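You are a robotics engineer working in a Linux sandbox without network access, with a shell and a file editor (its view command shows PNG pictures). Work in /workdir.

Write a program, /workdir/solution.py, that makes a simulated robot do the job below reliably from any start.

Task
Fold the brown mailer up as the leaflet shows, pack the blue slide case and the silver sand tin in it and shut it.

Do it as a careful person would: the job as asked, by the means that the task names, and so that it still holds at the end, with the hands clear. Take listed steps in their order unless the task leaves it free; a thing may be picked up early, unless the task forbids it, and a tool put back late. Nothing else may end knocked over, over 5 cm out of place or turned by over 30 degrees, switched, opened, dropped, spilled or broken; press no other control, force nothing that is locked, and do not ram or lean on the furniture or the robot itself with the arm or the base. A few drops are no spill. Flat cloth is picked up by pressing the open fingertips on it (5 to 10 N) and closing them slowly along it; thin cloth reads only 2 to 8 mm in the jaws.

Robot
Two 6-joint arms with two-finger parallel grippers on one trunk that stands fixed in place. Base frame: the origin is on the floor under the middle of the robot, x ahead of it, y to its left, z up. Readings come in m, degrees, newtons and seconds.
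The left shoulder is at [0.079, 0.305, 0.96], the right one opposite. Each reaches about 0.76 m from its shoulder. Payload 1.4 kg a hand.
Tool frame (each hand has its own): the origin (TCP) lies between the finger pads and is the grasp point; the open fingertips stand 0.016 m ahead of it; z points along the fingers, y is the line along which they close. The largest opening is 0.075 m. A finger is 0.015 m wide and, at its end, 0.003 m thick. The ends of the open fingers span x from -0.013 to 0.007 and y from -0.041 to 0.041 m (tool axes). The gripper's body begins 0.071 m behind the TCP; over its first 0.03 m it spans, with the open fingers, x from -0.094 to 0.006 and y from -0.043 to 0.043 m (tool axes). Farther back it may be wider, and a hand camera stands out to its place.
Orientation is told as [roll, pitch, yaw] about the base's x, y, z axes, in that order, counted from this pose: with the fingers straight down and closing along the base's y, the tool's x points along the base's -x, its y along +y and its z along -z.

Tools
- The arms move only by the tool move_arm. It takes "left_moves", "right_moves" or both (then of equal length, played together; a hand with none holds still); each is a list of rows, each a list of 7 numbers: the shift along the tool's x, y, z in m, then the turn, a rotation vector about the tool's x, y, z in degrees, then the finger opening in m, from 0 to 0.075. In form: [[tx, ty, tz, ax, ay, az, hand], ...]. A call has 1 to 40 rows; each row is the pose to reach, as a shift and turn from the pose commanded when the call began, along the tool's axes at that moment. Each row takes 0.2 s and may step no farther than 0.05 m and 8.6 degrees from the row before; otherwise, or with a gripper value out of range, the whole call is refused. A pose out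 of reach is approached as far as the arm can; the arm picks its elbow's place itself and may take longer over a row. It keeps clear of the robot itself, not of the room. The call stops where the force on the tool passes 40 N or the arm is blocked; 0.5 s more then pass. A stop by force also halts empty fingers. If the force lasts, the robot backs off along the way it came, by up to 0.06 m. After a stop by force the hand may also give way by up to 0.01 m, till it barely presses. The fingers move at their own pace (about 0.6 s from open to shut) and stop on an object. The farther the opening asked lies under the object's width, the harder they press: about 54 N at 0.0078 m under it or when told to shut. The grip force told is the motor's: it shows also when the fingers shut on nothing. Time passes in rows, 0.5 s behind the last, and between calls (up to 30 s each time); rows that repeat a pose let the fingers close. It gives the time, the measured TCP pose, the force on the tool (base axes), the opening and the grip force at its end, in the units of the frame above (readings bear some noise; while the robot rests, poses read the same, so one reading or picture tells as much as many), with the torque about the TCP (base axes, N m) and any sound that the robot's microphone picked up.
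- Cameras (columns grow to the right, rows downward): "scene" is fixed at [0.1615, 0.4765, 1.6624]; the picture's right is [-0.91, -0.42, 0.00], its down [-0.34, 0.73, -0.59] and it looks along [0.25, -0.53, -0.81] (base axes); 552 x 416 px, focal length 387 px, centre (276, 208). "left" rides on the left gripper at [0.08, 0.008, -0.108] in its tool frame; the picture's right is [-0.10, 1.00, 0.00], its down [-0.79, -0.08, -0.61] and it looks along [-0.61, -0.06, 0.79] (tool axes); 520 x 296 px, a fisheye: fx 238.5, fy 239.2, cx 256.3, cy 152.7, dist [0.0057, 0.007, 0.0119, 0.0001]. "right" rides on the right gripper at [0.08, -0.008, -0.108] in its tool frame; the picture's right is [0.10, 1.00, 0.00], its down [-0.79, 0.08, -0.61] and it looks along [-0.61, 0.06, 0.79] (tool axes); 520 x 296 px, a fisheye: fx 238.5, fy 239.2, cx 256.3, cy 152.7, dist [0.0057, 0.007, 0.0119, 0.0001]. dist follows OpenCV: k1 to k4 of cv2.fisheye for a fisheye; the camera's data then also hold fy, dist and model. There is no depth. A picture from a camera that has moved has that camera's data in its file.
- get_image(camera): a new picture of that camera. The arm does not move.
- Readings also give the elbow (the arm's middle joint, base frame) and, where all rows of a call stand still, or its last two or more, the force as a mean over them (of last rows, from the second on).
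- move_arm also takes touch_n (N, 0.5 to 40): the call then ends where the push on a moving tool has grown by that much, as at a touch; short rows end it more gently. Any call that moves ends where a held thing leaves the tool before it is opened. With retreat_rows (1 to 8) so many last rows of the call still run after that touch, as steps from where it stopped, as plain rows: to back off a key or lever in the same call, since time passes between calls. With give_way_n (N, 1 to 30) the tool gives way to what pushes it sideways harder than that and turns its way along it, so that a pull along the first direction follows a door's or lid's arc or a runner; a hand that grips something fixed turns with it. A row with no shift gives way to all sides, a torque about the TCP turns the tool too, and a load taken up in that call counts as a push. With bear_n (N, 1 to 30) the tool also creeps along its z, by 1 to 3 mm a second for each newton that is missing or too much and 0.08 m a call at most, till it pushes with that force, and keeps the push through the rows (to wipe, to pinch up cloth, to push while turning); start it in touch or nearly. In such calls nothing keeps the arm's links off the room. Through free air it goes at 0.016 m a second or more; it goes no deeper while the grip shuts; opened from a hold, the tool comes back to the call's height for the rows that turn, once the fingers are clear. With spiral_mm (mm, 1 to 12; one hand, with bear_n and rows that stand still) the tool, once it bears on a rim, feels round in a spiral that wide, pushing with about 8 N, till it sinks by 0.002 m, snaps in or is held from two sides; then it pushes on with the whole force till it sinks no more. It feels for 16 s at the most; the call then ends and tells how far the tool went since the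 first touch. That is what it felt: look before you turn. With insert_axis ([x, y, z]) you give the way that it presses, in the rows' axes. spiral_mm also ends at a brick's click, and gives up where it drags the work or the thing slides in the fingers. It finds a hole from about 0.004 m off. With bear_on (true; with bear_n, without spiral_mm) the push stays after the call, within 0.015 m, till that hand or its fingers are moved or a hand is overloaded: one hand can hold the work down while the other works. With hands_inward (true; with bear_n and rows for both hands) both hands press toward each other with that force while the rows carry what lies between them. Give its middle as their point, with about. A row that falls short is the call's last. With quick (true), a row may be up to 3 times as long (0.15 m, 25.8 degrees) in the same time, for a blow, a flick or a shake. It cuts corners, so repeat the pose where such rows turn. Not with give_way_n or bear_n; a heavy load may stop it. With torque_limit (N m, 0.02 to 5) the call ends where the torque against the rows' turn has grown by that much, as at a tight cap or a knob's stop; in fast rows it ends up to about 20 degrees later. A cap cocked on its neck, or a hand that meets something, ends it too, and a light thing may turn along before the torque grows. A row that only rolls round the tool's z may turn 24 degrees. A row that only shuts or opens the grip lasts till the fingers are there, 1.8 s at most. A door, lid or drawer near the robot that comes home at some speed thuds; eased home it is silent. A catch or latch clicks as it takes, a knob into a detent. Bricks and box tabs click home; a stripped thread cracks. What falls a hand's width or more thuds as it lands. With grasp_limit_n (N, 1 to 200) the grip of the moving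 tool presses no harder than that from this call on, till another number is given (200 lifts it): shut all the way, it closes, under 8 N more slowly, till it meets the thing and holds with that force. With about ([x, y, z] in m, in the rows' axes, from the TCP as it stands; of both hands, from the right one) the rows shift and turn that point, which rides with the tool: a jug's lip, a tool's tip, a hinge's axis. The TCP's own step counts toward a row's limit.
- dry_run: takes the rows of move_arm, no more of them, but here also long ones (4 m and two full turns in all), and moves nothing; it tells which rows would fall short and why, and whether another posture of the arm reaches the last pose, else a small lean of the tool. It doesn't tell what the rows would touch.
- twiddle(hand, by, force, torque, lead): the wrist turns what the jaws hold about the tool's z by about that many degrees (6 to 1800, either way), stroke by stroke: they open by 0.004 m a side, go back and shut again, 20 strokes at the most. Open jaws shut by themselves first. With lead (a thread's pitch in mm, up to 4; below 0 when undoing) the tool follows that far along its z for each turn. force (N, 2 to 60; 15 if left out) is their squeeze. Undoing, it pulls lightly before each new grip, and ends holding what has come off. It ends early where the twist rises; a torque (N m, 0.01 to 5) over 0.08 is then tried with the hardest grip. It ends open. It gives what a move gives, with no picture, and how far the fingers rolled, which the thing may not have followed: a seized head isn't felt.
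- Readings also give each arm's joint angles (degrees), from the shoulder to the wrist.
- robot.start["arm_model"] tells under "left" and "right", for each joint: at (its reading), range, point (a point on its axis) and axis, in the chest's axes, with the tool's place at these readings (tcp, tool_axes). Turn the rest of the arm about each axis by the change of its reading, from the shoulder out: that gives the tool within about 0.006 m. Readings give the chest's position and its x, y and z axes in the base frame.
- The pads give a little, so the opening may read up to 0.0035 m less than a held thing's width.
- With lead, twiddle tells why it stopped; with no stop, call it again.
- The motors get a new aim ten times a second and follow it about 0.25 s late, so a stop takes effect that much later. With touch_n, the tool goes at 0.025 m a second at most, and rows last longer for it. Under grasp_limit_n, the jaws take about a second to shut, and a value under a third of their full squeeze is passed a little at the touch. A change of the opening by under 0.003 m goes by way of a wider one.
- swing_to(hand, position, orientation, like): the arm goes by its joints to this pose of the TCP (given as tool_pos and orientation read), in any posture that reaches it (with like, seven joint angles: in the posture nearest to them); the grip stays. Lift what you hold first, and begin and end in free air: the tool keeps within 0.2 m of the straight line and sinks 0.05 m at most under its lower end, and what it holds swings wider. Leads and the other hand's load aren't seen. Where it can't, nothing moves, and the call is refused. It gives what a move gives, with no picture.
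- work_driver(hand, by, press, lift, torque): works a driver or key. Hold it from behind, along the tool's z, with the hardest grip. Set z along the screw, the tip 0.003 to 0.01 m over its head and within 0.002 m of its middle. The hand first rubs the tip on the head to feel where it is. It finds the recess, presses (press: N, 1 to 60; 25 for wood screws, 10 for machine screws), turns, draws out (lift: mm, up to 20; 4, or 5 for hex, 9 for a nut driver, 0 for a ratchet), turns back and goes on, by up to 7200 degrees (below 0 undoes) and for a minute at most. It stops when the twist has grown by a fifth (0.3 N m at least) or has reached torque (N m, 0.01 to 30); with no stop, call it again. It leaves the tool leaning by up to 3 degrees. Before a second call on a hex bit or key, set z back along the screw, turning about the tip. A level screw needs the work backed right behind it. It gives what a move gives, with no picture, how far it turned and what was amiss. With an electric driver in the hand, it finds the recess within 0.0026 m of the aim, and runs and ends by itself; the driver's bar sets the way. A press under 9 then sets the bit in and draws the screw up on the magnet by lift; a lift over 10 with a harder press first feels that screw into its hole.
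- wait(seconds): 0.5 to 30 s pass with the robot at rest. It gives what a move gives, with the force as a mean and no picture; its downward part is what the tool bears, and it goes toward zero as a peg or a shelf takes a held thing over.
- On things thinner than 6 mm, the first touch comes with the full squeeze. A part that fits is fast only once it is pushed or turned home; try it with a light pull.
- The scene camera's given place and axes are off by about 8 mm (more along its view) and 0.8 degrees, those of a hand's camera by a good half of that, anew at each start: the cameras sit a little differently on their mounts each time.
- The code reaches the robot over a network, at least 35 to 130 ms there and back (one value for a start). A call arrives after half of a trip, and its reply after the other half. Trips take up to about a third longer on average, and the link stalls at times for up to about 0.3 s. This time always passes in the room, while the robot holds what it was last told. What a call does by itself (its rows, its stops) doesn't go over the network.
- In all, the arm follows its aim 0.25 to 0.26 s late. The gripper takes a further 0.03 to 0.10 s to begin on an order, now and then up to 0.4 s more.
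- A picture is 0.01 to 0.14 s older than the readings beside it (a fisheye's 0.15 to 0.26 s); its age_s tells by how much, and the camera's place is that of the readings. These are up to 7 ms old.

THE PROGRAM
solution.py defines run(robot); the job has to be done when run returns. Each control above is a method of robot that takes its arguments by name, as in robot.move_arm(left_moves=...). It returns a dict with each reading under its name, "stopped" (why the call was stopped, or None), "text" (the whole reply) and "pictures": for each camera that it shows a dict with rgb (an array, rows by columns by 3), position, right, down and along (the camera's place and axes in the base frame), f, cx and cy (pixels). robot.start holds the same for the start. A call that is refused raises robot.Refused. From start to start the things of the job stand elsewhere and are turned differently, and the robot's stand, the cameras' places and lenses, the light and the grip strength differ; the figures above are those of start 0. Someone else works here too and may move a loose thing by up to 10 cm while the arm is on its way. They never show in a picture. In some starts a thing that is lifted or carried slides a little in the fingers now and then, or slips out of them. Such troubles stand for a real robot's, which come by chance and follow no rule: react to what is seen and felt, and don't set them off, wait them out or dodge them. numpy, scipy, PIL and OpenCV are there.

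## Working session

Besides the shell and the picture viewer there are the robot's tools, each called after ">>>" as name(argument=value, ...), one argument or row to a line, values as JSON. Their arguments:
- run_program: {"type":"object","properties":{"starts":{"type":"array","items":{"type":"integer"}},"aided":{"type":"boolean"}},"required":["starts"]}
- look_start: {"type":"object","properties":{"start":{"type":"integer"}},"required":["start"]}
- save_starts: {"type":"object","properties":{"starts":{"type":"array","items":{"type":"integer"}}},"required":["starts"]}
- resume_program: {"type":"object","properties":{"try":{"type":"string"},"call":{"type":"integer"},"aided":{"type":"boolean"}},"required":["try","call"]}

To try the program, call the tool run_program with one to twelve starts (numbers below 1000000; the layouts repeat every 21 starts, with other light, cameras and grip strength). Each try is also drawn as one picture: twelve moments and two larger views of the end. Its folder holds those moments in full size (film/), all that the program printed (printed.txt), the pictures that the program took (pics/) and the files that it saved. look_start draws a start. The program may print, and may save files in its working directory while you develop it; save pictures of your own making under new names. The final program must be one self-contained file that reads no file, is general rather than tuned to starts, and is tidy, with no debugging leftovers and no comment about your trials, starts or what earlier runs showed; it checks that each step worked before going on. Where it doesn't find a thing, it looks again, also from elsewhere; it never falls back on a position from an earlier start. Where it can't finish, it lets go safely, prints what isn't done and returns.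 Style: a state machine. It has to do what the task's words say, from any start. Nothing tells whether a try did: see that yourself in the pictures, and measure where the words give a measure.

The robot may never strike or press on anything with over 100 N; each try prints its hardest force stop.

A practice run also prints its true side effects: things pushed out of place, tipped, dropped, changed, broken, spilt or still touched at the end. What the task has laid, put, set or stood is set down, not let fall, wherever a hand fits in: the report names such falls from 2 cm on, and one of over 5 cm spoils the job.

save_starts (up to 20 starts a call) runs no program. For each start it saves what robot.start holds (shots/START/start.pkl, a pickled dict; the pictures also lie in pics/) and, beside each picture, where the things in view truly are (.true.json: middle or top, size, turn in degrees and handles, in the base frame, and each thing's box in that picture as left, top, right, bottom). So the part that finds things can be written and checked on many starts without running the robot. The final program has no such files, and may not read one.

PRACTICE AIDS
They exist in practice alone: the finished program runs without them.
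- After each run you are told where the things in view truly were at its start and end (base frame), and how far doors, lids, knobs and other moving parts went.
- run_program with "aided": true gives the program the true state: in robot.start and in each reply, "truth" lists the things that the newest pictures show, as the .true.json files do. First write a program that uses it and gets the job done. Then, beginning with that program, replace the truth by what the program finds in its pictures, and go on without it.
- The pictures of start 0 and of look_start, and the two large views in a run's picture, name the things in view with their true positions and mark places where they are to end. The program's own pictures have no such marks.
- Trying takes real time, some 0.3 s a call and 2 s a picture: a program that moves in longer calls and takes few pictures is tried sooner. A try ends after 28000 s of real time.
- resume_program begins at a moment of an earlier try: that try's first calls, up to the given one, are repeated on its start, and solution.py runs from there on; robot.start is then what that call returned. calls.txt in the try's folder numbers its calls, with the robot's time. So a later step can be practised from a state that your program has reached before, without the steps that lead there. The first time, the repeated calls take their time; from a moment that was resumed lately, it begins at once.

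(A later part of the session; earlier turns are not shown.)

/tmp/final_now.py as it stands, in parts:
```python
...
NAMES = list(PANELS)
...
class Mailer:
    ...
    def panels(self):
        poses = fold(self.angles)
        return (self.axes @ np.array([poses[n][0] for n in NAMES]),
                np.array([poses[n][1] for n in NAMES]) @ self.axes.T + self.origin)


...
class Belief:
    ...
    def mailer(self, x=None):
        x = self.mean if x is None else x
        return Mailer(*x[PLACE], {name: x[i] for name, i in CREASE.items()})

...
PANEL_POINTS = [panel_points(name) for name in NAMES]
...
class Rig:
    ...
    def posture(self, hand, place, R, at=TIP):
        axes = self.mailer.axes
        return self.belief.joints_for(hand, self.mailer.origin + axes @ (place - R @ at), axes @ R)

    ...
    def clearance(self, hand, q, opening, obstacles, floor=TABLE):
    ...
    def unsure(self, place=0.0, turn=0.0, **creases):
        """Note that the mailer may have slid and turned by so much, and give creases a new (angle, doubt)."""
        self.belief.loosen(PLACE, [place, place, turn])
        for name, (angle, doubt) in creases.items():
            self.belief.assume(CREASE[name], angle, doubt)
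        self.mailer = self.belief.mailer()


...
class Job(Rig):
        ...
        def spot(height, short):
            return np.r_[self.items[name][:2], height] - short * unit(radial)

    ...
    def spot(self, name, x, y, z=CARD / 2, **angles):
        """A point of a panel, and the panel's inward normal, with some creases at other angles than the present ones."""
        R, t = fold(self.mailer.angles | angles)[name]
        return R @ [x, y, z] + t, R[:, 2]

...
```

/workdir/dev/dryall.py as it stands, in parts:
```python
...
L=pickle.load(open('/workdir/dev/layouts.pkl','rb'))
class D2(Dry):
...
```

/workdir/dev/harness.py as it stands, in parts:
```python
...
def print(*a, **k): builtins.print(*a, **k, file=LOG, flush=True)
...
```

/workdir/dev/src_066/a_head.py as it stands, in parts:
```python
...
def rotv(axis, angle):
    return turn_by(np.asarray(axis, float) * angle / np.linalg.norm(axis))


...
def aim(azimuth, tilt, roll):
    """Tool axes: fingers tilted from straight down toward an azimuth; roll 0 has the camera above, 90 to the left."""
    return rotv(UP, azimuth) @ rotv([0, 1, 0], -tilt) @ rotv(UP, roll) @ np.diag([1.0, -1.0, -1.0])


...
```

```bash
cd /workdir; cat dev/dryall.py; sed -n 1,68p src/e_rig.py; sed -n 91,220p src/e_rig.py; cat dev/harness.py
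```

```text
exec(open('/workdir/dev/o.py').read())
L=pickle.load(open('/workdir/dev/layouts.pkl','rb'))
class D2(Dry):
    width=2.; log=None
    def spy(s,*a,**k): return True
    def overlook(s,h):
        Dry.overlook(s,h); s.view=View(s.robot.start['pictures']['scene'])
    def opening(s,h): return max(s.command[h][2],s.width) if hasattr(s,'command') else OPEN
    def take(s,name,tilts):
        s.width=SIZE[name][1]; r=Dry.take(s,name,tilts)
        if r is None: s.width=2.
        s.log.append('%s%s'%(name[0],'-' if r is None else '(%s,%d,%d)'%(r[0][0],*r[1:]))); return r
    def bring(s,*a): Dry.bring(s,*a); s.width=2.
    def seat(s,side): s.width=8.; Dry.seat(s,side); s.width=2.
    def recognise(s,*a): return 1.
    def force(s,*a,**k): return np.array([0,0,-7.])
    def find_inside(s,n,first='right'): s.overlook(first); s.rest(first); s.packed[n]=24; s.others.pop(n,None); return True
    def say(s,t,*a,**k):
        if t.startswith('spots'): s.log.append(re.sub("'left': |'right': |spots| ",'',t))
    def move(s,ways,*a,**k):
        Dry.move(s,ways,*a,**k); d=cdist(*[s.limbs(h,inverse(h,*s.command[h][:2])[0]) for h in HANDS]).min()-2*LIMB
        if d<s.arms[0]: s.arms=(round(d),)
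    arms=(999,)

    def half(s): s.unsure(lid=(s.leaning(48),2),tuck=(55,2))
    def draw_near(s,n): s.log.append('draw'); Dry.draw_near(s,n)
STEPS='lay_out lay_out lay_out scoop_tuck raise_walls turn_box build_side:1 build_side:-1 pack:TIN pack:CASE fold_wing:1 fold_wing:-1 bend_tuck close press_lid half reopen'
def one(k,seed,steps=STEPS):
    l=L[k]; j=D2(*l['brown mailer'],seed); j.table=l['table']; j.others['leaflet']=l['leaflet']; j.foot=l['leaflet'][:,0].min(); j.log=[]
    for n in SIZE: j.lay(n,l[n])
    out=[]; j.laid_out()
    for st in steps.split():
        f,*a=st.split(':'); j.worst=(99,); j.arms=(999,); j.tries[(f,*map(eval,a))]+=1
        try:
            if f=='unhold': j.lift('left'); j.rest('right'); j.rest('left')
            else: getattr(j,f)(*map(eval,a))
            if j.worst[0]<1: out.append('%s %s'%(st,j.worst))
            if j.arms[0]<45: out.append('%s arms %s'%(st,j.arms[0]))
        except Trouble as e: out.append('%s FAIL %s'%(st,e)); break
    print(k,seed,j.path[-1] if j.path is not None else '',*j.log,'|',*out,flush=True); return j
if __name__=='__main__':
    for k in eval(sys.argv[1]):
        for seed in eval(sys.argv[2]): one(k,seed*100+k if seed else 0,*sys.argv[3:])
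# ---------------------------------------------------------------- moving and looking
def hull(opening):
    """Boxes (lower and upper corner, tool axes) that enclose a hand."""
    boxes = [[(-94, -43, -101), (6, 43, -71)], [(-80, -36, -200), (-8, 36, -101)], [(0, -22, -130), (96, 22, -96)]]
    for back, thick, low, high in ((-13, 4, 6, 16), (-23, 7, -10, 6), (-35, 13, -27, -10), (-55, 18, -50, -27), (-77, 23, -71, -50)):
        boxes += [[(back, opening / 2, low), (7, opening / 2 + thick, high)], [(back, -opening / 2 - thick, low), (7, -opening / 2, high)]]
    return np.array(boxes, float)


def hull_points(opening, count=2):
    grid = np.mgrid[0:1:count * 1j, 0:1:count * 1j, 0:1:count * 1j].reshape(3, -1).T
    return np.vstack([low + grid * (high - low) for low, high in hull(opening)])


def off_trunk(hand, q, opening):
    """How far a hand stays from the slab that the arms stand on."""
    p, R, _ = forward(hand, q)
    corners = hull_points(opening) @ R.T + p
    return (np.abs(corners) - [164, 440, 895]).max(1).min()


def panel_points(name):
    outline = PANELS[name][3]
    grid = np.mgrid[outline[:, 0].min():outline[:, 0].max():14, outline[:, 1].min():outline[:, 1].max():14].reshape(2, -1).T
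    rim = [np.linspace(a, b, int(np.linalg.norm(b - a) / 14) + 1, endpoint=False) for a, b in zip(outline, np.roll(outline, -1, 0))]
    return np.vstack([grid[covers(name, grid)], *rim]) @ np.eye(2, 3) + UP * CARD / 2


LIMB = 38.0
PANEL_POINTS = [panel_points(name) for name in NAMES]
RAISES = np.array([[0, 0, 0, 0, 0, 0], [0, -8, 0, 8, 0, 0], [0, -18, 2, 14, 0, 0], [0, -25, 22, 0, 0, 0], [0, -35, 5, 10, 0, 0],
                   [0, 0, -25, 22, 0, 0], [0, -12, -30, 38, 0, 0]], float)


class Rig:
    """The robot's arms and cameras, worked in the mailer's frame through what is known of their errors."""

    def __init__(self, robot):
        self.robot, self.reading, self.belief = robot, robot.start, Belief()
        self.command = {hand: (*self.read_pose(hand), min(self.opening(hand), OPEN)) for hand in HANDS}
        self.tones, self.mounts, self.others, self.holds = {}, {hand: [] for hand in HANDS}, {}, {}
        self.mailer, self.view, self.clicks = self.belief.mailer(), None, 0

    def read_pose(self, hand):
        turn = Rot.from_euler('xyz', self.reading[hand + '_orientation'], degrees=True).as_matrix()
        return np.array(self.reading[hand + '_tool_pos']) * 1000, turn @ DOWNWARD

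    def opening(self, hand):
        return self.reading[hand + '_grip_width'] * 1000

    def joints(self, hand):
        return inverse(hand, *self.read_pose(hand))[0]

    def pose(self, hand, at=TIP):
        """Where a point of the tool is, and the tool's axes, in the mailer's frame."""
        p, R, _ = self.belief.true_pose(hand, self.joints(hand))
        return (p + R @ at - self.mailer.origin) @ self.mailer.axes, self.mailer.axes.T @ R

    def force(self, hand, at=TIP):
        """The force that a point of the tool exerts (mailer's frame), from how far the soft joints lag."""
        q, trust = self.joints(hand), np.array([1, 1, 1, 8, 8, 8.0])
        torque = STIFFNESS * np.radians(inverse(hand, *self.command[hand][:2])[0] - q)
        return np.linalg.lstsq(leverage(hand, q, at) * trust[:, None], torque * trust, rcond=None)[0] @ self.mailer.axes

    def posture(self, hand, place, R, at=TIP):
        axes = self.mailer.axes
        return self.belief.joints_for(hand, self.mailer.origin + axes @ (place - R @ at), axes @ R)

        for first in range(0, count, 40):
            moves = {}
            for hand, mine in rows.items():
                p0, R0, _ = self.command[hand]
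                moves[hand + '_moves'] = [np.r_[(p - p0) @ R0 / 1000, turn_of(R0.T @ R), grip / 1000].tolist()
                                          for p, R, grip in mine[first:first + 40]]
                self.command[hand] = mine[first:first + 40][-1]
            self.reading = self.robot.move_arm(**moves, **options)
            self.clicks += str(self.reading.get('heard')).count('click')
            short = re.search(r'out of reach.*short by ([\d.]+) m.*', self.reading['text'])
            why = self.reading['stopped'] or short and short[0]
            if why:
                for hand in HANDS if self.reading['stopped'] else rows:
                    self.command[hand] = (*self.read_pose(hand), self.command[hand][2])
                row = re.search(r'row (\d+)', why)
                harmless = loose and 'left the tool' in why if self.reading['stopped'] else len(rows) == 1 and float(short[1]) < 0.012
                if not (harmless and row and patience):
                    raise Trouble(f'the robot stopped: {why}')
                left = {hand: mine[min(first + int(row[1]), count - 1):] for hand, mine in rows.items()}
                return self.move(left, step, turn, 0, loose, patience - 1, **options)

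    def go(self, hand, *ways, **options):
        self.move({hand: ways}, **options)

    def settle(self, hand, place, R, force=(0, 0, 0), at=TIP, **options):
        """Go to a place and make up for the arm's lag; returns the shift that this took."""
        shift = np.zeros(3)
        for _ in range(4):
            self.go(hand, self.way(hand, place + shift, R, force, at=at), **options)
            miss = place - self.pose(hand, at)[0]
            if np.linalg.norm(miss) < 1.3:
                break
            shift = shift + np.clip(miss, -5, 5)
        return shift

    def grip(self, hand, opening, **options):
        self.go(hand, (*self.command[hand][:2], opening), **options)

    def wait(self, seconds):
        self.reading = self.robot.wait(seconds=seconds)

    def limbs(self, hand, q):
        """The middles of balls that enclose the forearm and the wrist with its motor."""
        _, elbow, cuff, wrist, back = skeleton(q)
        balls = np.vstack([np.linspace(elbow, cuff, 7)[2:], (cuff + wrist) / 2, wrist, wrist - 35 * back, wrist - 66 * back]) @ MIRROR[hand]
        (read_p, read_R, _), (p, R, _) = forward(hand, q), self.belief.true_pose(hand, q)
        return (balls - read_p) @ read_R @ R.T + p

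    def bones(self, hand):
        """Points along the upper arm and the forearm."""
        shoulder, elbow, cuff, _, _ = skeleton(self.joints(hand))
        return np.vstack([np.linspace(shoulder, elbow, 10), np.linspace(elbow, cuff, 10)]) @ MIRROR[hand]

    def obstacles(self, hand, but=None):
        other = OTHER[hand]
        p, R, _ = self.belief.true_pose(other, self.joints(other))
        card = [points @ Rn.T + t for points, Rn, t in zip(PANEL_POINTS, *self.mailer.panels())]
        skin = (self.limbs(other, self.joints(other))[:, None] + LIMB * np.vstack([np.eye(3), -np.eye(3)])).reshape(-1, 3)
        return np.vstack([*card, hull_points(self.opening(other), 3) @ R.T + p, skin, *[points for name, points in self.others.items() if name != but]])

    def clearance(self, hand, q, opening, obstacles, floor=TABLE):
        p, R, _ = self.belief.true_pose(hand, q)
        boxes, corners, near = hull(opening), hull_points(opening) @ R.T + p, (obstacles - p) @ R
        near = near[np.abs(near - [0, 0, -90]).max(1) < 160][:, None]
        gaps = np.linalg.norm(np.maximum(np.maximum(boxes[:, 0] - near, near - boxes[:, 1]), 0), axis=2)
        balls = self.limbs(hand, q)
        arm = min(cdist(balls, obstacles).min(), balls[:, 2].min() - TABLE) - LIMB
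        return min(gaps.min(initial=60), corners[:, 2].min() - floor, off_trunk(hand, q, opening), arm)

    def route(self, hand, goal, opening, room=25.0):
        """Postures from the present one to the goal: straight in the joints where that is clear, else over the top."""
        start, obstacles = inverse(hand, *self.command[hand][:2])[0], self.obstacles(hand)
        ends = [self.clearance(hand, q, opening, obstacles) for q in (start, goal)]
        best = (-np.inf, None)
        for i, j in sorted(np.ndindex(len(RAISES), len(RAISES)), key=sum):
            stops = np.clip([start, start + RAISES[i], goal + RAISES[j], goal], *RANGES.T)
            path = np.vstack([np.linspace(a, b, int(np.abs(b - a).max() / 5) + 2)[1:] for a, b in zip(stops, stops[1:]) if (a != b).any()] or [goal])
            places = np.array([forward(hand, q)[0] for q in (start, *path)])
            gone = np.cumsum(np.linalg.norm(np.diff(places, axis=0), axis=1))
            needed = np.minimum(room, np.minimum(ends[0] + 0.15 * gone, ends[1] + 0.15 * (gone[-1] - gone)))
            spare = np.inf
            for q, need in zip(path, needed):
                spare = min(spare, self.clearance(hand, q, opening, obstacles) - need)
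                if spare < best[0]:
                    break
            best = max(best, (spare, path), key=lambda option: option[0])
            if spare > -3:
                break
        if best[0] < 5 - room:
            raise Trouble(f'the {hand} hand finds no free way')
        return best[1]

    def fly(self, hand, way):
        """Go through free air to a command."""
        grip = self.command[hand][2] if way[2] is None else way[2]
        path = self.route(hand, inverse(hand, *way[:2])[0], grip)
        self.go(hand, *[(*forward(hand, q)[:2], grip) for q in path], hold=1)

    def rest(self, hand, azimuth=0):
        """Take a hand out of the way. Rows are relative, so the command is also set anew there in absolute terms."""
        place, R = np.array([300.0, 420.0 * SIDE[hand], 930.0]), aim(azimuth, 0, 180)
        if np.linalg.norm(self.command[hand][0] - place) > 0.1 or not np.allclose(self.command[hand][1], R, atol=0.01):
            self.fly(hand, (place, R, OPEN))
            angles = Rot.from_matrix(R @ DOWNWARD).as_euler('xyz', degrees=True)
            with contextlib.suppress(self.robot.Refused):
                self.reading = self.robot.swing_to(hand=hand, position=(place / 1000).tolist(), orientation=angles.tolist(),
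                                                   like=self.reading[hand + '_joint angles'])

    def picture(self, camera):
        arms = [] if camera in HANDS else [ball for hand in HANDS for ball in self.bones(hand)]
        view = View(self.robot.get_image(camera=camera)['pictures'][camera], self.tones.get(camera), self.mailer, arms)
        self.tones[camera] = view.tone
        if camera in HANDS:
            view.pivot, axes = self.read_pose(camera)
            view.hand, view.joints = camera, self.joints(camera)
            if self.opening(camera) > OPEN - 1 and len(self.mounts[camera]) < 5:
                self.mounts[camera] += [e for e in [mount_error(view, view.pivot, axes)] if e is not None]
            view.p = view.p + axes @ np.median(self.mounts[camera] or [np.zeros(3)], axis=0)
        return view

    def look(self, camera, search=False):
        """Take a picture and learn from it; with `search`, or where the mailer isn't as expected, seek it all over the table."""
        view = self.picture(camera)
        share = 0.0 if search else self.belief.observe(view)
        if share <= 0.45:
            trial = copy.deepcopy(self.belief)
            found, match = search_mailer(trial.corrected(view)[0], trial.mailer(), np.arange(-40, 41, 4))
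            if np.linalg.norm(found.origin - trial.mailer().origin) > 45 or not search:
                trial.loosen(PLACE, [30, 30, 15])
            share = trial.observe(view, trial.drawn_to(view, found))

# ======================= dev harness
import time, pickle, base64, zlib, traceback
np.set_printoptions(precision=1, suppress=True, linewidth=170)
TN = {'front wall': 'front', 'back wall': 'back', 'lid': 'lid', 'tuck flap': 'tuck'}
for _k, _s in (('left', '-'), ('right', '+')):
    TN.update({_k + ' lid wing': 'wing' + _s, _k + ' front ear': 'front_ear' + _s, _k + ' back ear': 'back_ear' + _s, _k + ' outer wall': 'outer' + _s, _k + ' wall top': 'top' + _s, _k + ' inner wall': 'inner' + _s})
import builtins
LOG = open('log.txt', 'w')
def print(*a, **k): builtins.print(*a, **k, file=LOG, flush=True)
T0 = time.time(); LIMIT = 1400
class Spy:
    def __init__(s, robot, n=0):
        s._r, s.n, s.start, s.Refused, s.ang, s.fresh, s.box, s.T = robot, n, robot.start, robot.Refused, {}, {}, None, {}
        s.note(robot.start)
    def note(s, r):
        T = {t['name']: t for t in r.get('truth', [])}
        if not T: return
        s.T.update(T)
        s.fresh = {v: T['brown mailer ' + k]['now'] for k, v in TN.items() if 'brown mailer ' + k in T}; s.ang.update(s.fresh)
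        if 'brown mailer' in T: m = T['brown mailer']; s.box = np.array([m['centre'][0] * 1000, m['centre'][1] * 1000, m['yaw'], m['tilt'], m['centre'][2] * 1000 - 741])
    def __getattr__(s, name):
        def call(**kw):
            r = getattr(s._r, name)(**kw); s.n += 1; s.note(r)
            if r.get('time', 0) > LIMIT: raise TimeoutError('dev limit')
            snd = [l[:130] for l in r.get('text', '').split('\n') if l and 'stops so far' not in l and not re.match(r"(time|(left|right)_(tool_pos|orientation|force|moment|grip_width|grasp_force|joint angles|elbow|mean force)|\w+ joints allow a turn about the tool's z of|chest \w+):", l)] if name != 'get_image' else []
            if snd: print('   SOUND', s.n, snd)
            return r
        return call
def short(n): return n.replace('front_ear', 'fe').replace('back_ear', 'be').replace('outer', 'o').replace('inner', 'i').replace('wing', 'w')
class Dev(Job):
    gauge = np.zeros(3); quiet = False
    def boxerr(s):
        b = s.robot.box
        if b is None: return ''
        d = s.belief.mean[:3] - b[:3] - s.gauge; d[2] = wrap(d[2]); d[:2] = d[:2] @ s.mailer.axes[:2, :2]
        return 'box err %.0f %.0f %.1f' % tuple(d) + (' TILT %d z%.0f' % (b[3], b[4]) if b[3] else '')
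    def news(s, k, v):
        new = abs(s.told.get(k, 0) - v) > 1.5
        if new: s.told[k] = v
        return new
    told = {}
    def say(s, tag, *hs, at=TIP):
        if s.quiet: return
        print('%d %s' % (s.robot.n, tag), *['%s%s F%s w%.1f' % (h[0].upper(), s.pose(h, at)[0], s.force(h, at), s.opening(h)) for h in hs], '|', s.boxerr(), ' '.join('%s=%.0f' % (short(k), v) for k, v in s.robot.fresh.items() if s.news(k, v)))
    def picture(s, camera):
        v = Job.picture(s, camera); s.shots.append(dict(n=s.robot.n, cam=camera, prior=copy.deepcopy(s.belief.__dict__), ang=dict(s.robot.ang), fresh=dict(s.robot.fresh), box=s.robot.box, view={k: getattr(v, k) for k in ('p', 'pivot', 'hand', 'joints', 'tone')})); return v
    def look(s, camera, *a, **k):
        q = Job.look(s, camera, *a, **k); s.shots[-1]['post'] = copy.deepcopy(s.belief.__dict__)
        if not s.quiet: print('%d look %s %.2f' % (s.robot.n, camera, q), s.boxerr(), ' '.join('%s=%.0f(%+.0f~%.0f)' % (short(k), v, s.mailer.angles[k] - v, s.belief.cov[CREASE[k], CREASE[k]] ** 0.5) for k, v in s.robot.fresh.items() if s.news(k, v) or (abs(s.mailer.angles[k] - v) > 4 and k[:3] not in ('top', 'inn'))))
        return q
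    def save(s, name):
        d = {k: v for k, v in s.__dict__.items() if k not in ('robot', 'shots', 'belief', 'mailer', 'reading', 'view')}
        d['reading'] = {k: v for k, v in s.reading.items() if k not in ('pictures', 'truth')}
        pickle.dump((d, s.belief.__dict__, s.robot.n, s.robot.ang), open('ck_%s.pkl' % name, 'wb')); print('CHECKPOINT', name, 'call', s.robot.n, 't=%.0f cpu=%.0f wall=%.0f' % (s.reading['time'], time.process_time(), time.time() - T0))
def dev_run(robot, steps):
    spy = Spy(robot); j = Dev(spy); j.shots = []
    if CHECKPOINT:
        d, b, spy.n, ang = pickle.loads(zlib.decompress(base64.b64decode(CHECKPOINT))); j.__dict__.update(d); j.belief.__dict__.update(b); j.mailer = j.belief.mailer(); spy.ang = ang | spy.ang; j.told.update(spy.ang)
    try:
        for st in steps:
            name = st if isinstance(st, str) else st.__name__
            j.quiet = name.startswith('-'); name = name.lstrip('-')
            if isinstance(st, str):
                f, *args = name.split(':'); getattr(j, f)(*[eval(a) for a in args]); name = name.replace(':', '').replace("'", '')
            else: st(j)
            if name == 'survey' and spy.box is not None:
                j.gauge = j.belief.mean[:3] - spy.box[:3]; j.gauge[2] = wrap(j.gauge[2]); print('gauge', j.gauge, 'box', j.belief.mean[:3])
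            j.save(name)
        builtins.print('END', spy.n, j.shut, {k: v for k, v in j.tries.items() if v > 1})
    except Exception as e:
        print('call', spy.n, traceback.format_exc()[-900:]); builtins.print('FAIL', name, spy.n, repr(e)[:200])
    pickle.dump(j.shots, open('shots.pkl', 'wb'))
```

```bash
cd /workdir; grep -n "def aim" -A8 src/a_head.py; grep -n "class Dry" -A40 dev/o.py | cut -c1-220; cat > dev/tuckreach.py <<'E'
exec(open('/workdir/dev/dryall.py').read().split("if __name__")[0])
L0=L[15]
for bx,by,yaw in ((384,-7,-89),(420,-10,-83),(416,0,-97),(380,10,-97),(380,-10,-83),(440,0,-90)):
    j=D2(bx,by,yaw,0); j.table=L0['table']; j.log=[]
    j.unsure(front=(90,1),back=(83,1),lid=(0,1),tuck=(15,1),**{k+s:(90,1) for s in '+-' for k in ('wing','front_ear','back_ear','outer','top','inner')})
    print(bx,by,yaw)
    for slant in (45,55,65):
        row=[]
        for lid,tuck in ((0,15),(-10,89),(-20,100),(-20,110),(-25,115),(-30,115),(-20,115),(-10,115),(-30,125)):
            j.unsure(lid=(lid,1),tuck=(tuck,1))
            R=rotv([1,0,0],-7+lid+tuck)@aim(180,slant,180)
            p=j.spot('tuck',42,246)[0]
            q,m=j.posture('right',p,R)
            obs=np.vstack([pts@Rn.T+t for n,pts,Rn,t in zip(NAMES,PANEL_POINTS,*j.mailer.panels()) if n!='tuck'])
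            row.append('%d/%d:%.0f,%.0f'%(lid,tuck,m,j.clearance('right',q,3,obs)))
        print('  ',slant,*row)
E
python3 dev/tuckreach.py
```

```text
50:def aim(azimuth, tilt, roll):
51-    """Tool axes: fingers tilted from straight down toward an azimuth; roll 0 has the camera above, 90 to the left."""
52-    return rotv(UP, azimuth) @ rotv([0, 1, 0], -tilt) @ rotv(UP, roll) @ np.diag([1.0, -1.0, -1.0])
53-
54-
55-# ---------------------------------------------------------------- the arms
56-RANGES = np.array([[-148, 173], [-88, 118], [2, 175], [-88, 88], [2, 178], [-118, 118]], float)
57-STIFFNESS = np.array([180.0, 220.0, 180.0, 11.0, 10.5, 11.0]) * 1000    # N mm per radian
58-MIRROR = {'right': np.eye(3), 'left': np.diag([1.0, -1.0, 1.0])}
62:class Dry(Job):
63-    """plays steps offline; records reach margins"""
64-    def __init__(s,x,y,yaw,seed=0,**ang):
65-        Job.__init__(s,FakeRobot()); s.belief.mean[PLACE]=x,y,yaw; s.worst=(99,); s.low=(99,)
66-        if seed:
67-            r=np.random.default_rng(seed)
68-            for h in HANDS: s.belief.mean[ARM[h]]=r.normal(size=len(ARM_SD))*ARM_SD
69-        for k,v in ang.items(): s.belief.mean[CREASE[k]]=v
70-        s.mailer=s.belief.mailer()
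71-        for h in HANDS: s.command[h]=(np.array([300.,420*SIDE[h],930]),aim(0,0,180),OPEN)
72-    unl={}
73-    def way(s,h,place,R,force=(0,0,0),grip=None,at=TIP):
74-        w=Job.way(s,h,place,R,force,grip,at)
75-        if np.any(force): s.unl[np.round(w[0],3).tobytes()]=Job.way(s,h,place,R,at=at)[:2]
76-        return w
77-    def read_pose(s,h): return s.unl.get(np.round(s.command[h][0],3).tobytes(),s.command[h][:2]) if hasattr(s,'command') else Job.read_pose(s,h)
78-    def opening(s,h): return max(s.command[h][2],2.) if hasattr(s,'command') else OPEN
79-    def move(s,ways,step=45.,turn=8.,**k):
80-        for h in ways:
81-            for row in s.rows(h,ways[h],step,turn):
82-                q,m=inverse(h,*row[:2]); s.command[h]=row
83-                if m<s.worst[0]: s.worst=(round(m),h,np.round(q),np.round(s.pose(h)[0]))
84-        s.clicks+=2
85-    def look(s,*a,**k): return 1.
86-    def require(s,**k): pass
87-    def picture(s,*a): pass
88-    def say(s,*a,**k): pass
89-    def save(s,*a): pass
90-    def wait(s,*a): pass
91-    def touch_table(s,*a): return 0.
92-def dry(steps,places,ang={},seeds=(0,1,2,3)):
93-    for P in places:
94-        for seed in seeds:
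95-            j=Dry(*P,seed,**ang); out=[]
96-            for st in steps.split():
97-                f,*a=st.split(':'); j.worst=(99,)
98-                try: getattr(j,f)(*map(eval,a)); out.append('%s %s'%(st,j.worst[0] if j.worst[0]>6 else j.worst))
99-                except Trouble as e: out.append('%s FAIL %s'%(st,e)); break
100-            print(P,seed,*out,sep=' | ')
101-TRAY=dict(front=88,back=84,tuck=16,**{n+k:90 for n in ('outer','top','inner','front_ear','back_ear') for k in '+-'})
102-def shots(run):
384 -7 -89
   45 0/15:49,21 -10/89:22,8 -20/100:19,0 -20/110:0,0 -25/115:0,0 -30/115:9,0 -20/115:-9,0 -10/115:-26,0 -30/125:-8,0
   55 0/15:39,20 -10/89:19,5 -20/100:17,0 -20/110:-0,0 -25/115:0,0 -30/115:8,0 -20/115:-8,0 -10/115:-24,0 -30/125:-7,0
   65 0/15:28,20 -10/89:17,5 -20/100:16,0 -20/110:1,0 -25/115:2,0 -30/115:9,0 -20/115:-6,0 -10/115:-20,0 -30/125:-5,0
420 -10 -83
   45 0/15:35,21 -10/89:28,8 -20/100:26,0 -20/110:8,0 -25/115:8,0 -30/115:17,0 -20/115:-1,0 -10/115:-18,0 -30/125:0,0
   55 0/15:36,20 -10/89:27,5 -20/100:26,0 -20/110:9,0 -25/115:9,0 -30/115:18,0 -20/115:1,0 -10/115:-15,0 -30/125:2,0
   65 0/15:25,20 -10/89:27,5 -20/100:27,0 -20/110:11,0 -25/115:12,0 -30/115:20,0 -20/115:4,0 -10/115:-11,0 -30/125:6,0
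416 0 -97
   45 0/15:53,21 -10/89:24,8 -20/100:22,0 -20/110:4,0 -25/115:4,0 -30/115:12,0 -20/115:-5,0 -10/115:-21,0 -30/125:-4,0
   55 0/15:43,20 -10/89:19,5 -20/100:18,0 -20/110:2,0 -25/115:2,0 -30/115:10,0 -20/115:-5,0 -10/115:-20,0 -30/125:-5,0
   65 0/15:33,20 -10/89:16,5 -20/100:15,0 -20/110:2,0 -25/115:2,0 -30/115:9,0 -20/115:-4,0 -10/115:-17,0 -30/125:-3,0
380 10 -97
   45 0/15:55,21 -10/89:21,8 -20/100:18,0 -20/110:-1,0 -25/115:-1,0 -30/115:8,0 -20/115:-9,0 -10/115:-26,0 -30/125:-9,0
   55 0/15:45,20 -10/89:16,5 -20/100:14,0 -20/110:-3,0 -25/115:-3,0 -30/115:5,0 -20/115:-11,0 -10/115:-26,0 -30/125:-10,0
   65 0/15:35,20 -10/89:11,5 -20/100:10,0 -20/110:-4,0 -25/115:-3,0 -30/115:3,0 -20/115:-10,0 -10/115:-23,0 -30/125:-9,0
380 -10 -83
   45 0/15:42,21 -10/89:23,8 -20/100:21,0 -20/110:1,0 -25/115:2,0 -30/115:11,0 -20/115:-8,0 -10/115:-26,0 -30/125:-7,0
   55 0/15:36,20 -10/89:22,5 -20/100:20,0 -20/110:2,0 -25/115:3,0 -30/115:11,0 -20/115:-6,0 -10/115:-23,0 -30/125:-5,0
   65 0/15:25,20 -10/89:21,5 -20/100:20,0 -20/110:5,0 -25/115:5,0 -30/115:13,0 -20/115:-3,0 -10/115:-18,0 -30/125:-2,0
440 0 -90
   45 0/15:42,21 -10/89:28,8 -20/100:26,0 -20/110:9,0 -25/115:9,0 -30/115:18,0 -20/115:1,0 -10/115:-15,0 -30/125:2,0
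   55 0/15:39,20 -10/89:25,5 -20/100:25,0 -20/110:9,0 -25/115:9,0 -30/115:17,0 -20/115:2,0 -10/115:-13,0 -30/125:3,0
   65 0/15:28,20 -10/89:24,5 -20/100:24,0 -20/110:10,0 -25/115:11,0 -30/115:18,0 -20/115:4,0 -10/115:-9,0 -30/125:5,0
```

```bash
cd /workdir; cat > dev/tuckreach.py <<'E'
exec(open('/workdir/dev/dryall.py').read().split("if __name__")[0])
L0=L[15]; js=[]
for bx,by,yaw in ((384,-7,-89),(420,-10,-83),(380,10,-97),(380,-10,-83),(440,0,-90)):
    j=D2(bx,by,yaw,0); j.table=L0['table']; j.log=[]
    j.unsure(front=(90,1),back=(83,1),lid=(0,1),tuck=(15,1),**{k+s:(90,1) for s in '+-' for k in ('wing','front_ear','back_ear','outer','top','inner')}); js.append(j)
for roll in (180,0):
  for slant in (20,30,45,55):
   for x,y in ((42,246),(20,250),(0,250),(0,262),(20,262)):
        row=[]
        for lid,tuck in ((0,15),(-10,89),(-20,105),(-30,115),(-40,125)):
          ms=[];cs=[]
          for j in js:
            j.unsure(lid=(lid,1),tuck=(tuck,1))
            R=rotv([1,0,0],-7+lid+tuck)@aim(180,slant,roll)
            p=j.spot('tuck',x,y)[0]
            q,m=j.posture('right',p,R)
            obs=np.vstack([pts@Rn.T+t for n,pts,Rn,t in zip(NAMES,PANEL_POINTS,*j.mailer.panels()) if n!='tuck'])
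            ms.append(m); cs.append(j.clearance('right',q,3,obs))
          row.append('%d/%d:%.0f,%.0f'%(lid,tuck,min(ms),min(cs)))
        print(roll,slant,x,y,*row)
print([round(l['leaflet'][:,0].min()) for l in (L.values() if isinstance(L,dict) else L)])
E
python3 dev/tuckreach.py
```

```text
180 20 42 246 0/15:16,23 -10/89:32,19 -20/105:18,14 -30/115:17,11 -40/125:16,8
180 20 20 250 0/15:8,26 -10/89:34,26 -20/105:20,25 -30/115:19,23 -40/125:18,19
180 20 0 250 0/15:-9,25 -10/89:36,26 -20/105:22,25 -30/115:21,22 -40/125:20,18
180 20 0 262 0/15:-22,36 -10/89:36,38 -20/105:22,36 -30/115:21,32 -40/125:20,29
180 20 20 262 0/15:-2,38 -10/89:32,38 -20/105:19,36 -30/115:19,33 -40/125:17,29
180 30 42 246 0/15:25,22 -10/89:28,12 -20/105:14,6 -30/115:14,2 -40/125:13,0
180 30 20 250 0/15:24,25 -10/89:29,25 -20/105:15,24 -30/115:15,21 -40/125:14,18
180 30 0 250 0/15:22,26 -10/89:30,25 -20/105:17,24 -30/115:17,21 -40/125:16,18
180 30 0 262 0/15:18,38 -10/89:31,37 -20/105:17,35 -30/115:16,31 -40/125:15,28
180 30 20 262 0/15:22,37 -10/89:28,37 -20/105:15,32 -30/115:14,28 -40/125:13,24
180 45 42 246 0/15:35,21 -10/89:21,8 -20/105:9,0 -30/115:8,0 -40/125:7,0
180 45 20 250 0/15:36,24 -10/89:23,18 -20/105:11,10 -30/115:10,5 -40/125:9,0
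180 45 0 250 0/15:37,24 -10/89:24,24 -20/105:13,22 -30/115:12,17 -40/125:11,13
180 45 0 262 0/15:35,36 -10/89:24,36 -20/105:12,32 -30/115:11,25 -40/125:10,22
180 45 20 262 0/15:34,36 -10/89:23,26 -20/105:10,19 -30/115:10,12 -40/125:8,7
180 55 42 246 0/15:36,20 -10/89:16,5 -20/105:5,0 -30/115:5,0 -40/125:4,0
180 55 20 250 0/15:37,24 -10/89:17,8 -20/105:7,0 -30/115:7,0 -40/125:6,0
180 55 0 250 0/15:38,24 -10/89:19,17 -20/105:9,7 -30/115:9,2 -40/125:8,0
180 55 0 262 0/15:38,36 -10/89:19,27 -20/105:9,18 -30/115:8,12 -40/125:7,7
180 55 20 262 0/15:37,36 -10/89:17,17 -20/105:6,9 -30/115:6,3 -40/125:5,0
0 20 42 246 0/15:-4,20 -10/89:14,7 -20/105:13,0 -30/115:12,0 -40/125:11,0
0 20 20 250 0/15:-7,24 -10/89:13,8 -20/105:15,0 -30/115:14,0 -40/125:13,0
0 20 0 250 0/15:-9,24 -10/89:12,11 -20/105:16,5 -30/115:16,1 -40/125:15,0
0 20 0 262 0/15:-9,36 -10/89:12,15 -20/105:15,9 -30/115:15,6 -40/125:14,3
0 20 20 262 0/15:-7,36 -10/89:12,13 -20/105:14,4 -30/115:13,0 -40/125:12,0
0 30 42 246 0/15:-2,17 -10/89:17,5 -20/105:10,0 -30/115:9,0 -40/125:8,0
0 30 20 250 0/15:-5,22 -10/89:16,4 -20/105:12,0 -30/115:11,0 -40/125:10,0
0 30 0 250 0/15:-7,21 -10/89:15,5 -20/105:14,0 -30/115:13,0 -40/125:12,0
0 30 0 262 0/15:-7,33 -10/89:15,9 -20/105:13,1 -30/115:12,0 -40/125:11,0
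0 30 20 262 0/15:-5,34 -10/89:15,9 -20/105:11,0 -30/115:10,0 -40/125:9,0
0 45 42 246 0/15:-1,14 -10/89:17,2 -20/105:8,0 -30/115:8,0 -40/125:8,0
0 45 20 250 0/15:-5,19 -10/89:18,0 -20/105:9,0 -30/115:9,0 -40/125:9,0
0 45 0 250 0/15:-8,19 -10/89:17,0 -20/105:11,0 -30/115:11,0 -40/125:10,0
0 45 0 262 0/15:-8,31 -10/89:17,3 -20/105:10,0 -30/115:10,0 -40/125:9,0
0 45 20 262 0/15:-5,31 -10/89:18,4 -20/105:8,0 -30/115:8,0 -40/125:7,0
0 55 42 246 0/15:-3,11 -10/89:16,1 -20/105:9,0 -30/115:9,0 -40/125:9,0
0 55 20 250 0/15:-7,11 -10/89:16,0 -20/105:9,0 -30/115:10,0 -40/125:10,0
0 55 0 250 0/15:-10,8 -10/89:17,0 -20/105:11,0 -30/115:11,0 -40/125:11,0
0 55 0 262 0/15:-10,19 -10/89:17,0 -20/105:10,0 -30/115:10,0 -40/125:10,0
0 55 20 262 0/15:-7,21 -10/89:16,0 -20/105:8,0 -30/115:9,0 -40/125:8,0
[696, 620, 656, 636, 764, 696, 712, 684, 764, 596, 684, 724, 656, 672, 768, 760, 784, 564, 676, 604]
```

```bash
cd /workdir; for f in runs/06[357]_start*/log.txt; do echo $(echo $f | cut -c6-17) $(grep -E "close \[ 68" $f | tail -1 | sed 's/.*shift//; s/R.*//') $(grep -E "pressed R.*L" $f | tail -1 | sed 's/L.*|//; s/box err//') $(grep "end lean" $f | tail -1 | cut -d' ' -f2-14); done 2>/dev/null | cut -c1-220; grep -n "LID_STATES\|^TRIES" src/*.py | cut -c1-250; grep -n "def let_go" -A10 src/*.py; grep -n "def unsure" -A12 src/*.py;  grep -n "def see" -A22 src/e_rig.py
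```

```text
063_start12/ [ 0. -8.1 -9.3] 339 pressed R[-42.4 -39.5 66.4] F[-1.6 -1.3 -5.7] w55.7 4 2 -0.4 lid=94 tuck=86 w-=94 end lean 89 {'back': (89, 88.7), 'lid': (90, 93.8), 'tuck': (88, 85.6)} |
063_start15/ [ 0. -7.3 -7.5] 390 pressed R[-42.3 -36.4 66. ] F[ 0. -1.6 -3.3] w55.3 3 4 0.7 lid=91 tuck=88 end lean 87 {'back': (91, 91.2), 'lid': (87, 86.2), 'tuck': (88, 93.3)} |
063_start21/ [0. 4.7 1.9] 344 pressed R[-40.3 -34.5 72.2] F[ 1. -0.8 -1.1] w56.3 -8 9 0.8 back=84 lid=96 tuck=83 end lean 88 {'back': (89, 83.9), 'lid': (89, 95.6), 'tuck': (88, 83.3)} |
063_start24/ [ 0. -7.1 -7.6] 341 pressed R[-43.1 -46.2 68.1] F[-1.2 -0.9 -5.3] w56.0 1 10 -1.1 lid=91 tuck=88 end lean 87 {'back': (89, 91.1), 'lid': (88, 91.4), 'tuck': (88, 88.2)} |
063_start29/ [ 0. -10. -10.] 392 pressed R[-42.6 -45.6 66.1] F[-1.2 -1.7 -5.9] w55.9 -1 8 -1.1 front=84 lid=91 tuck=88 end lean 89 {'back': (89, 91.2), 'lid': (90, 91.3), 'tuck': (88, 88.1)} |
063_start30/ [ 0. -9. -9.6] 373 pressed R[-43. -40.3 66.1] F[-1.4 -1. -5.5] w55.5 -1 -7 0.2 lid=91 tuck=88 end lean 88 {'back': (90, 91.2), 'lid': (88, 91.2), 'tuck': (88, 88.4)} |
063_start31/ [0. 6. 3.6] 378 pressed R[-39.1 -28.7 73. ] F[ 0.3 -0.5 -1. ] w56.0 -3 -3 -0.3 lid=92 tuck=87 end lean 89 {'back': (88, 86.1), 'lid': (90, 91.9), 'tuck': (88, 87.2)} |
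063_start34/
063_start35/
063_start38/ [ 0. -7.5 -9. ] 405 pressed R[-42. -39.5 66.7] F[-1.6 -0.9 -5.9] w55.7 -2 3 0.2 lid=91 tuck=88 end lean 89 {'back': (88, 91.1), 'lid': (91, 91.4), 'tuck': (88, 88.2)} |
063_start39/ [ 0. -7. -8.] 351 pressed R[-41.9 -38.6 67. ] F[-0.9 -1.1 -5.3] w55.3 -3 -3 0.1 lid=91 tuck=88 end lean 88 {'back': (90, 91.1), 'lid': (89, 91.3), 'tuck': (88, 88.2)} |
063_start8/l [ 0. -1.2 -2.9] 373 pressed R[-41.6 -33.5 68.3] F[ 0.6 -0.7 -1.5] w55.9 -1 2 -0.2 lid=92 tuck=87 end lean 89 {'back': (89, 90.4), 'lid': (90, 92.1), 'tuck': (88, 87.4)} |
065_start34/
065_start35/ [ 0. -9.1 -9.5] 350 pressed R[-42.7 -38.9 66. ] F[-1.5 -1.3 -5.3] w55.5 -1 -6 -1.0 lid=91 tuck=88 end lean 88 {'back': (89, 91.2), 'lid': (90, 91.2), 'tuck': (88, 88.4)} |
065_start43/ [ 0. -4.9 -6.4] 347 pressed R[-41.9 -41.7 67.5] F[-0.5 -1. -3.9] w55.6 4 4 -2.0 lid=91 tuck=88 end lean 88 {'back': (89, 91.2), 'lid': (89, 91.3), 'tuck': (88, 88.2)} |
065_start44/ [0. 2.9 0.7] 349 pressed R[-40.4 -30.3 70.6] F[ 0.9 -0.9 -0.9] w56.3 -11 10 -0.4 lid=94 tuck=85 end lean 88 {'back': (89, 86.9), 'lid': (90, 93.9), 'tuck': (88, 85.4)} |
065_start45/ [ 0. -3.5 -4.7] 337 pressed R[-41.4 -38.6 68. ] F[-0.2 -0.8 -3. ] w56.2 3 0 -0.6 lid=91 tuck=88 end lean 88 {'back': (89, 91.2), 'lid': (89, 91.3), 'tuck': (88, 88.3)} |
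065_start46/ [ 0. -7.6 -8.1] 366 pressed R[-42.5 -40.4 67.3] F[-0.9 -1.1 -5.4] w56.0 6 -2 -1.1 lid=91 tuck=88 end lean 89 {'back': (89, 91.2), 'lid': (90, 91.3), 'tuck': (88, 88.3)} |
065_start48/ [ 0. -3.6 -5.2] 306 pressed R[-42.2 -43.1 67.8] F[ 0.3 -0.8 -2.9] w55.6 3 -3 -1.5 lid=92 tuck=87 end lean 88 {'back': (90, 90.4), 'lid': (88, 92.0), 'tuck': (88, 87.5)} |
065_start49/ [0. 5.5 2.1] 374 pressed R[-40. -28. 72.4] F[ 0.4 -1. -1.7] w56.0 11 5 -1.1 lid=93 tuck=86 end lean 89 {'back': (88, 85.8), 'lid': (91, 92.7), 'tuck': (88, 86.5)} |
065_start51/ [ 0. -4.2 -5.2] 337 pressed R[-41.6 -42.8 67.7] F[ 0. -1. -3.1] w55.9 3 -3 -1.0 lid=91 tuck=88 end lean 88 {'back': (89, 91.1), 'lid': (89, 91.4), 'tuck': (88, 88.2)} |
065_start53/ [ 0. -6.3 -8.1] 345 pressed R[-42.1 -40. 66.8] F[-1.2 -0.6 -4.9] w56.0 13 -2 -2.1 lid=93 tuck=87 end lean 89 {'back': (89, 90.0), 'lid': (90, 92.5), 'tuck': (88, 87.0)} |
065_start54/ [ 0. -3.6 -5.6] 318 pressed R[-44.6 -30.8 67.4] F[ 1.3 -1.9 -1.6] w56.0 -0 4 0.2 lid=93 tuck=87 w-=89 top+=89 end lean 88 {'back': (89, 89.8), 'lid': (90, 92.6), 'tuck': (88, 86.8)} |
065_start57/ [ 0. -8.5 -10. ] 343 pressed R[-42.9 -39.3 66.9] F[-1.2 -1.3 -6. ] w56.0 2 6 -1.2 lid=91 tuck=88 w-=91 end lean 89 {'back': (90, 91.1), 'lid': (89, 91.4), 'tuck': (88, 88.2)} |
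067_start36/ [0. 6. 5.3] 474 pressed R[-38.9 -33.9 76.9] F[-0.7 -0.2 -2.7] w55.8 -4 6 -1.3 end lean 48 {'back': (87, 83.7), 'lid': (52, 55.8), 'tuck': (39, 35.8)} |
067_start78/ [ 0. -9.4 -9. ] 447 pressed R[-40.1 -54.6 71.6] F[ -3.6 -0.8 -10.3] w55.4 -8 7 -0.7 lid=87 tuck=28 top+=88 end lean 53 {'back': (91, 91.2), 'lid': (52, 52.6), 'tuck': (36, 36.0)} |
067_start84/ [ 0. -8.9 -10. ] 356 pressed R[-41.9 -39.5 66.9] F[-1.7 -1.5 -7.2] w55.5 2 14 -0.9 lid=94 tuck=86 end lean 89 {'back': (88, 88.9), 'lid': (91, 93.5), 'tuck': (88, 85.8)} |
067_start99/ [0. 6. 3.6] 356 pressed R[-38.5 -28.7 74. ] F[-0. -0.7 -2.3] w55.8 -3 11 -0.7 lid=92 tuck=88 end lean 88 {'back': (88, 86.3), 'lid': (90, 91.6), 'tuck': (88, 87.5)} |
src/f_job.py:13:LID_STATES = ((0, 15), (0, 48), (16, 45), (18, 62), (32, 55), (47, 22), (47, 45), (47, 62), (76, 88), (90, 88))    # lean, tuck
src/f_job.py:14:TRIES = {'lay_out': 10, 'build_side': 5, 'pack': 6, 'recover': 12}
src/i_lid.py:10:        return [{'lid': self.leaning(lean), 'tuck': tuck} for lean, tuck in LID_STATES]
src/h_ears.py:21:    def let_go(self, hand, lead, opening=30):
src/h_ears.py-22-        place, R = self.pose(hand)
src/h_ears.py-23-        self.go(hand, self.way(hand, place, R), self.way(hand, place, R, grip=opening), hold=2, loose=True)
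src/h_ears.py-24-        self.go(hand, self.way(hand, place + lead, R), step=20)
src/h_ears.py-25-
src/h_ears.py-26-    def carry(self, hand, place, R):
src/h_ears.py-27-        """Slide the mailer by its gripped front wall toward its work place, lid at the far side, as far as the wrist turns."""
src/h_ears.py-28-        start, ways = self.mailer, []
src/h_ears.py-29-        change = np.array([max(400, self.table[0, 0] + 72) - start.x, -start.y, wrap(-90 - start.yaw)])
src/h_ears.py-30-        for k in np.linspace(0, 1, int(np.abs(change * [1, 1, 3]).max() / 12) + 2):
src/h_ears.py-31-            last, self.mailer = self.mailer, Mailer(*self.belief.mean[PLACE] + k * change, start.angles)
src/e_rig.py:255:    def unsure(self, place=0.0, turn=0.0, **creases):
src/e_rig.py-256-        """Note that the mailer may have slid and turned by so much, and give creases a new (angle, doubt)."""
src/e_rig.py-257-        self.belief.loosen(PLACE, [place, place, turn])
src/e_rig.py-258-        for name, (angle, doubt) in creases.items():
src/e_rig.py-259-            self.belief.assume(CREASE[name], angle, doubt)
src/e_rig.py-260-        self.mailer = self.belief.mailer()
src/e_rig.py-261-
src/e_rig.py-262-
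226:    def see(self, hand, guesses=()):
227-        """Look before going on, weighing any guesses; raises Trouble where no camera finds the mailer about where it should be."""
228-        before = self.belief.mean[PLACE].copy()
229-        if not any(self.look(camera) > 0.45 for camera in (hand, OTHER[hand], 'scene')):
230-            raise Trouble('the mailer is not in sight')
231-        if (np.abs(self.belief.mean[PLACE] - before) > [22, 22, 11]).any():
232-            raise Trouble('the mailer is not where it was')
233-        if guesses:
234-            self.recognise([self.view], guesses)
235-
236-    def recognise(self, views, guesses):
237-        """Adopt, of several guesses at some creases' angles, the one that fits the views best; returns its share of edges found."""
238-        trials = []
239-        for guess in guesses:
240-            trial = copy.deepcopy(self.belief)
241-            for name, angle in guess.items():
242-                trial.assume(CREASE[name], angle, 8)
243-            trials.append((max([trial.observe(view) for view in views]), trial))
244-        share, trial = max(trials, key=lambda option: option[1].score)
245-        if share > 0.45:
246-            self.belief, self.mailer = trial, trial.mailer()
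247-        return share
248-
```

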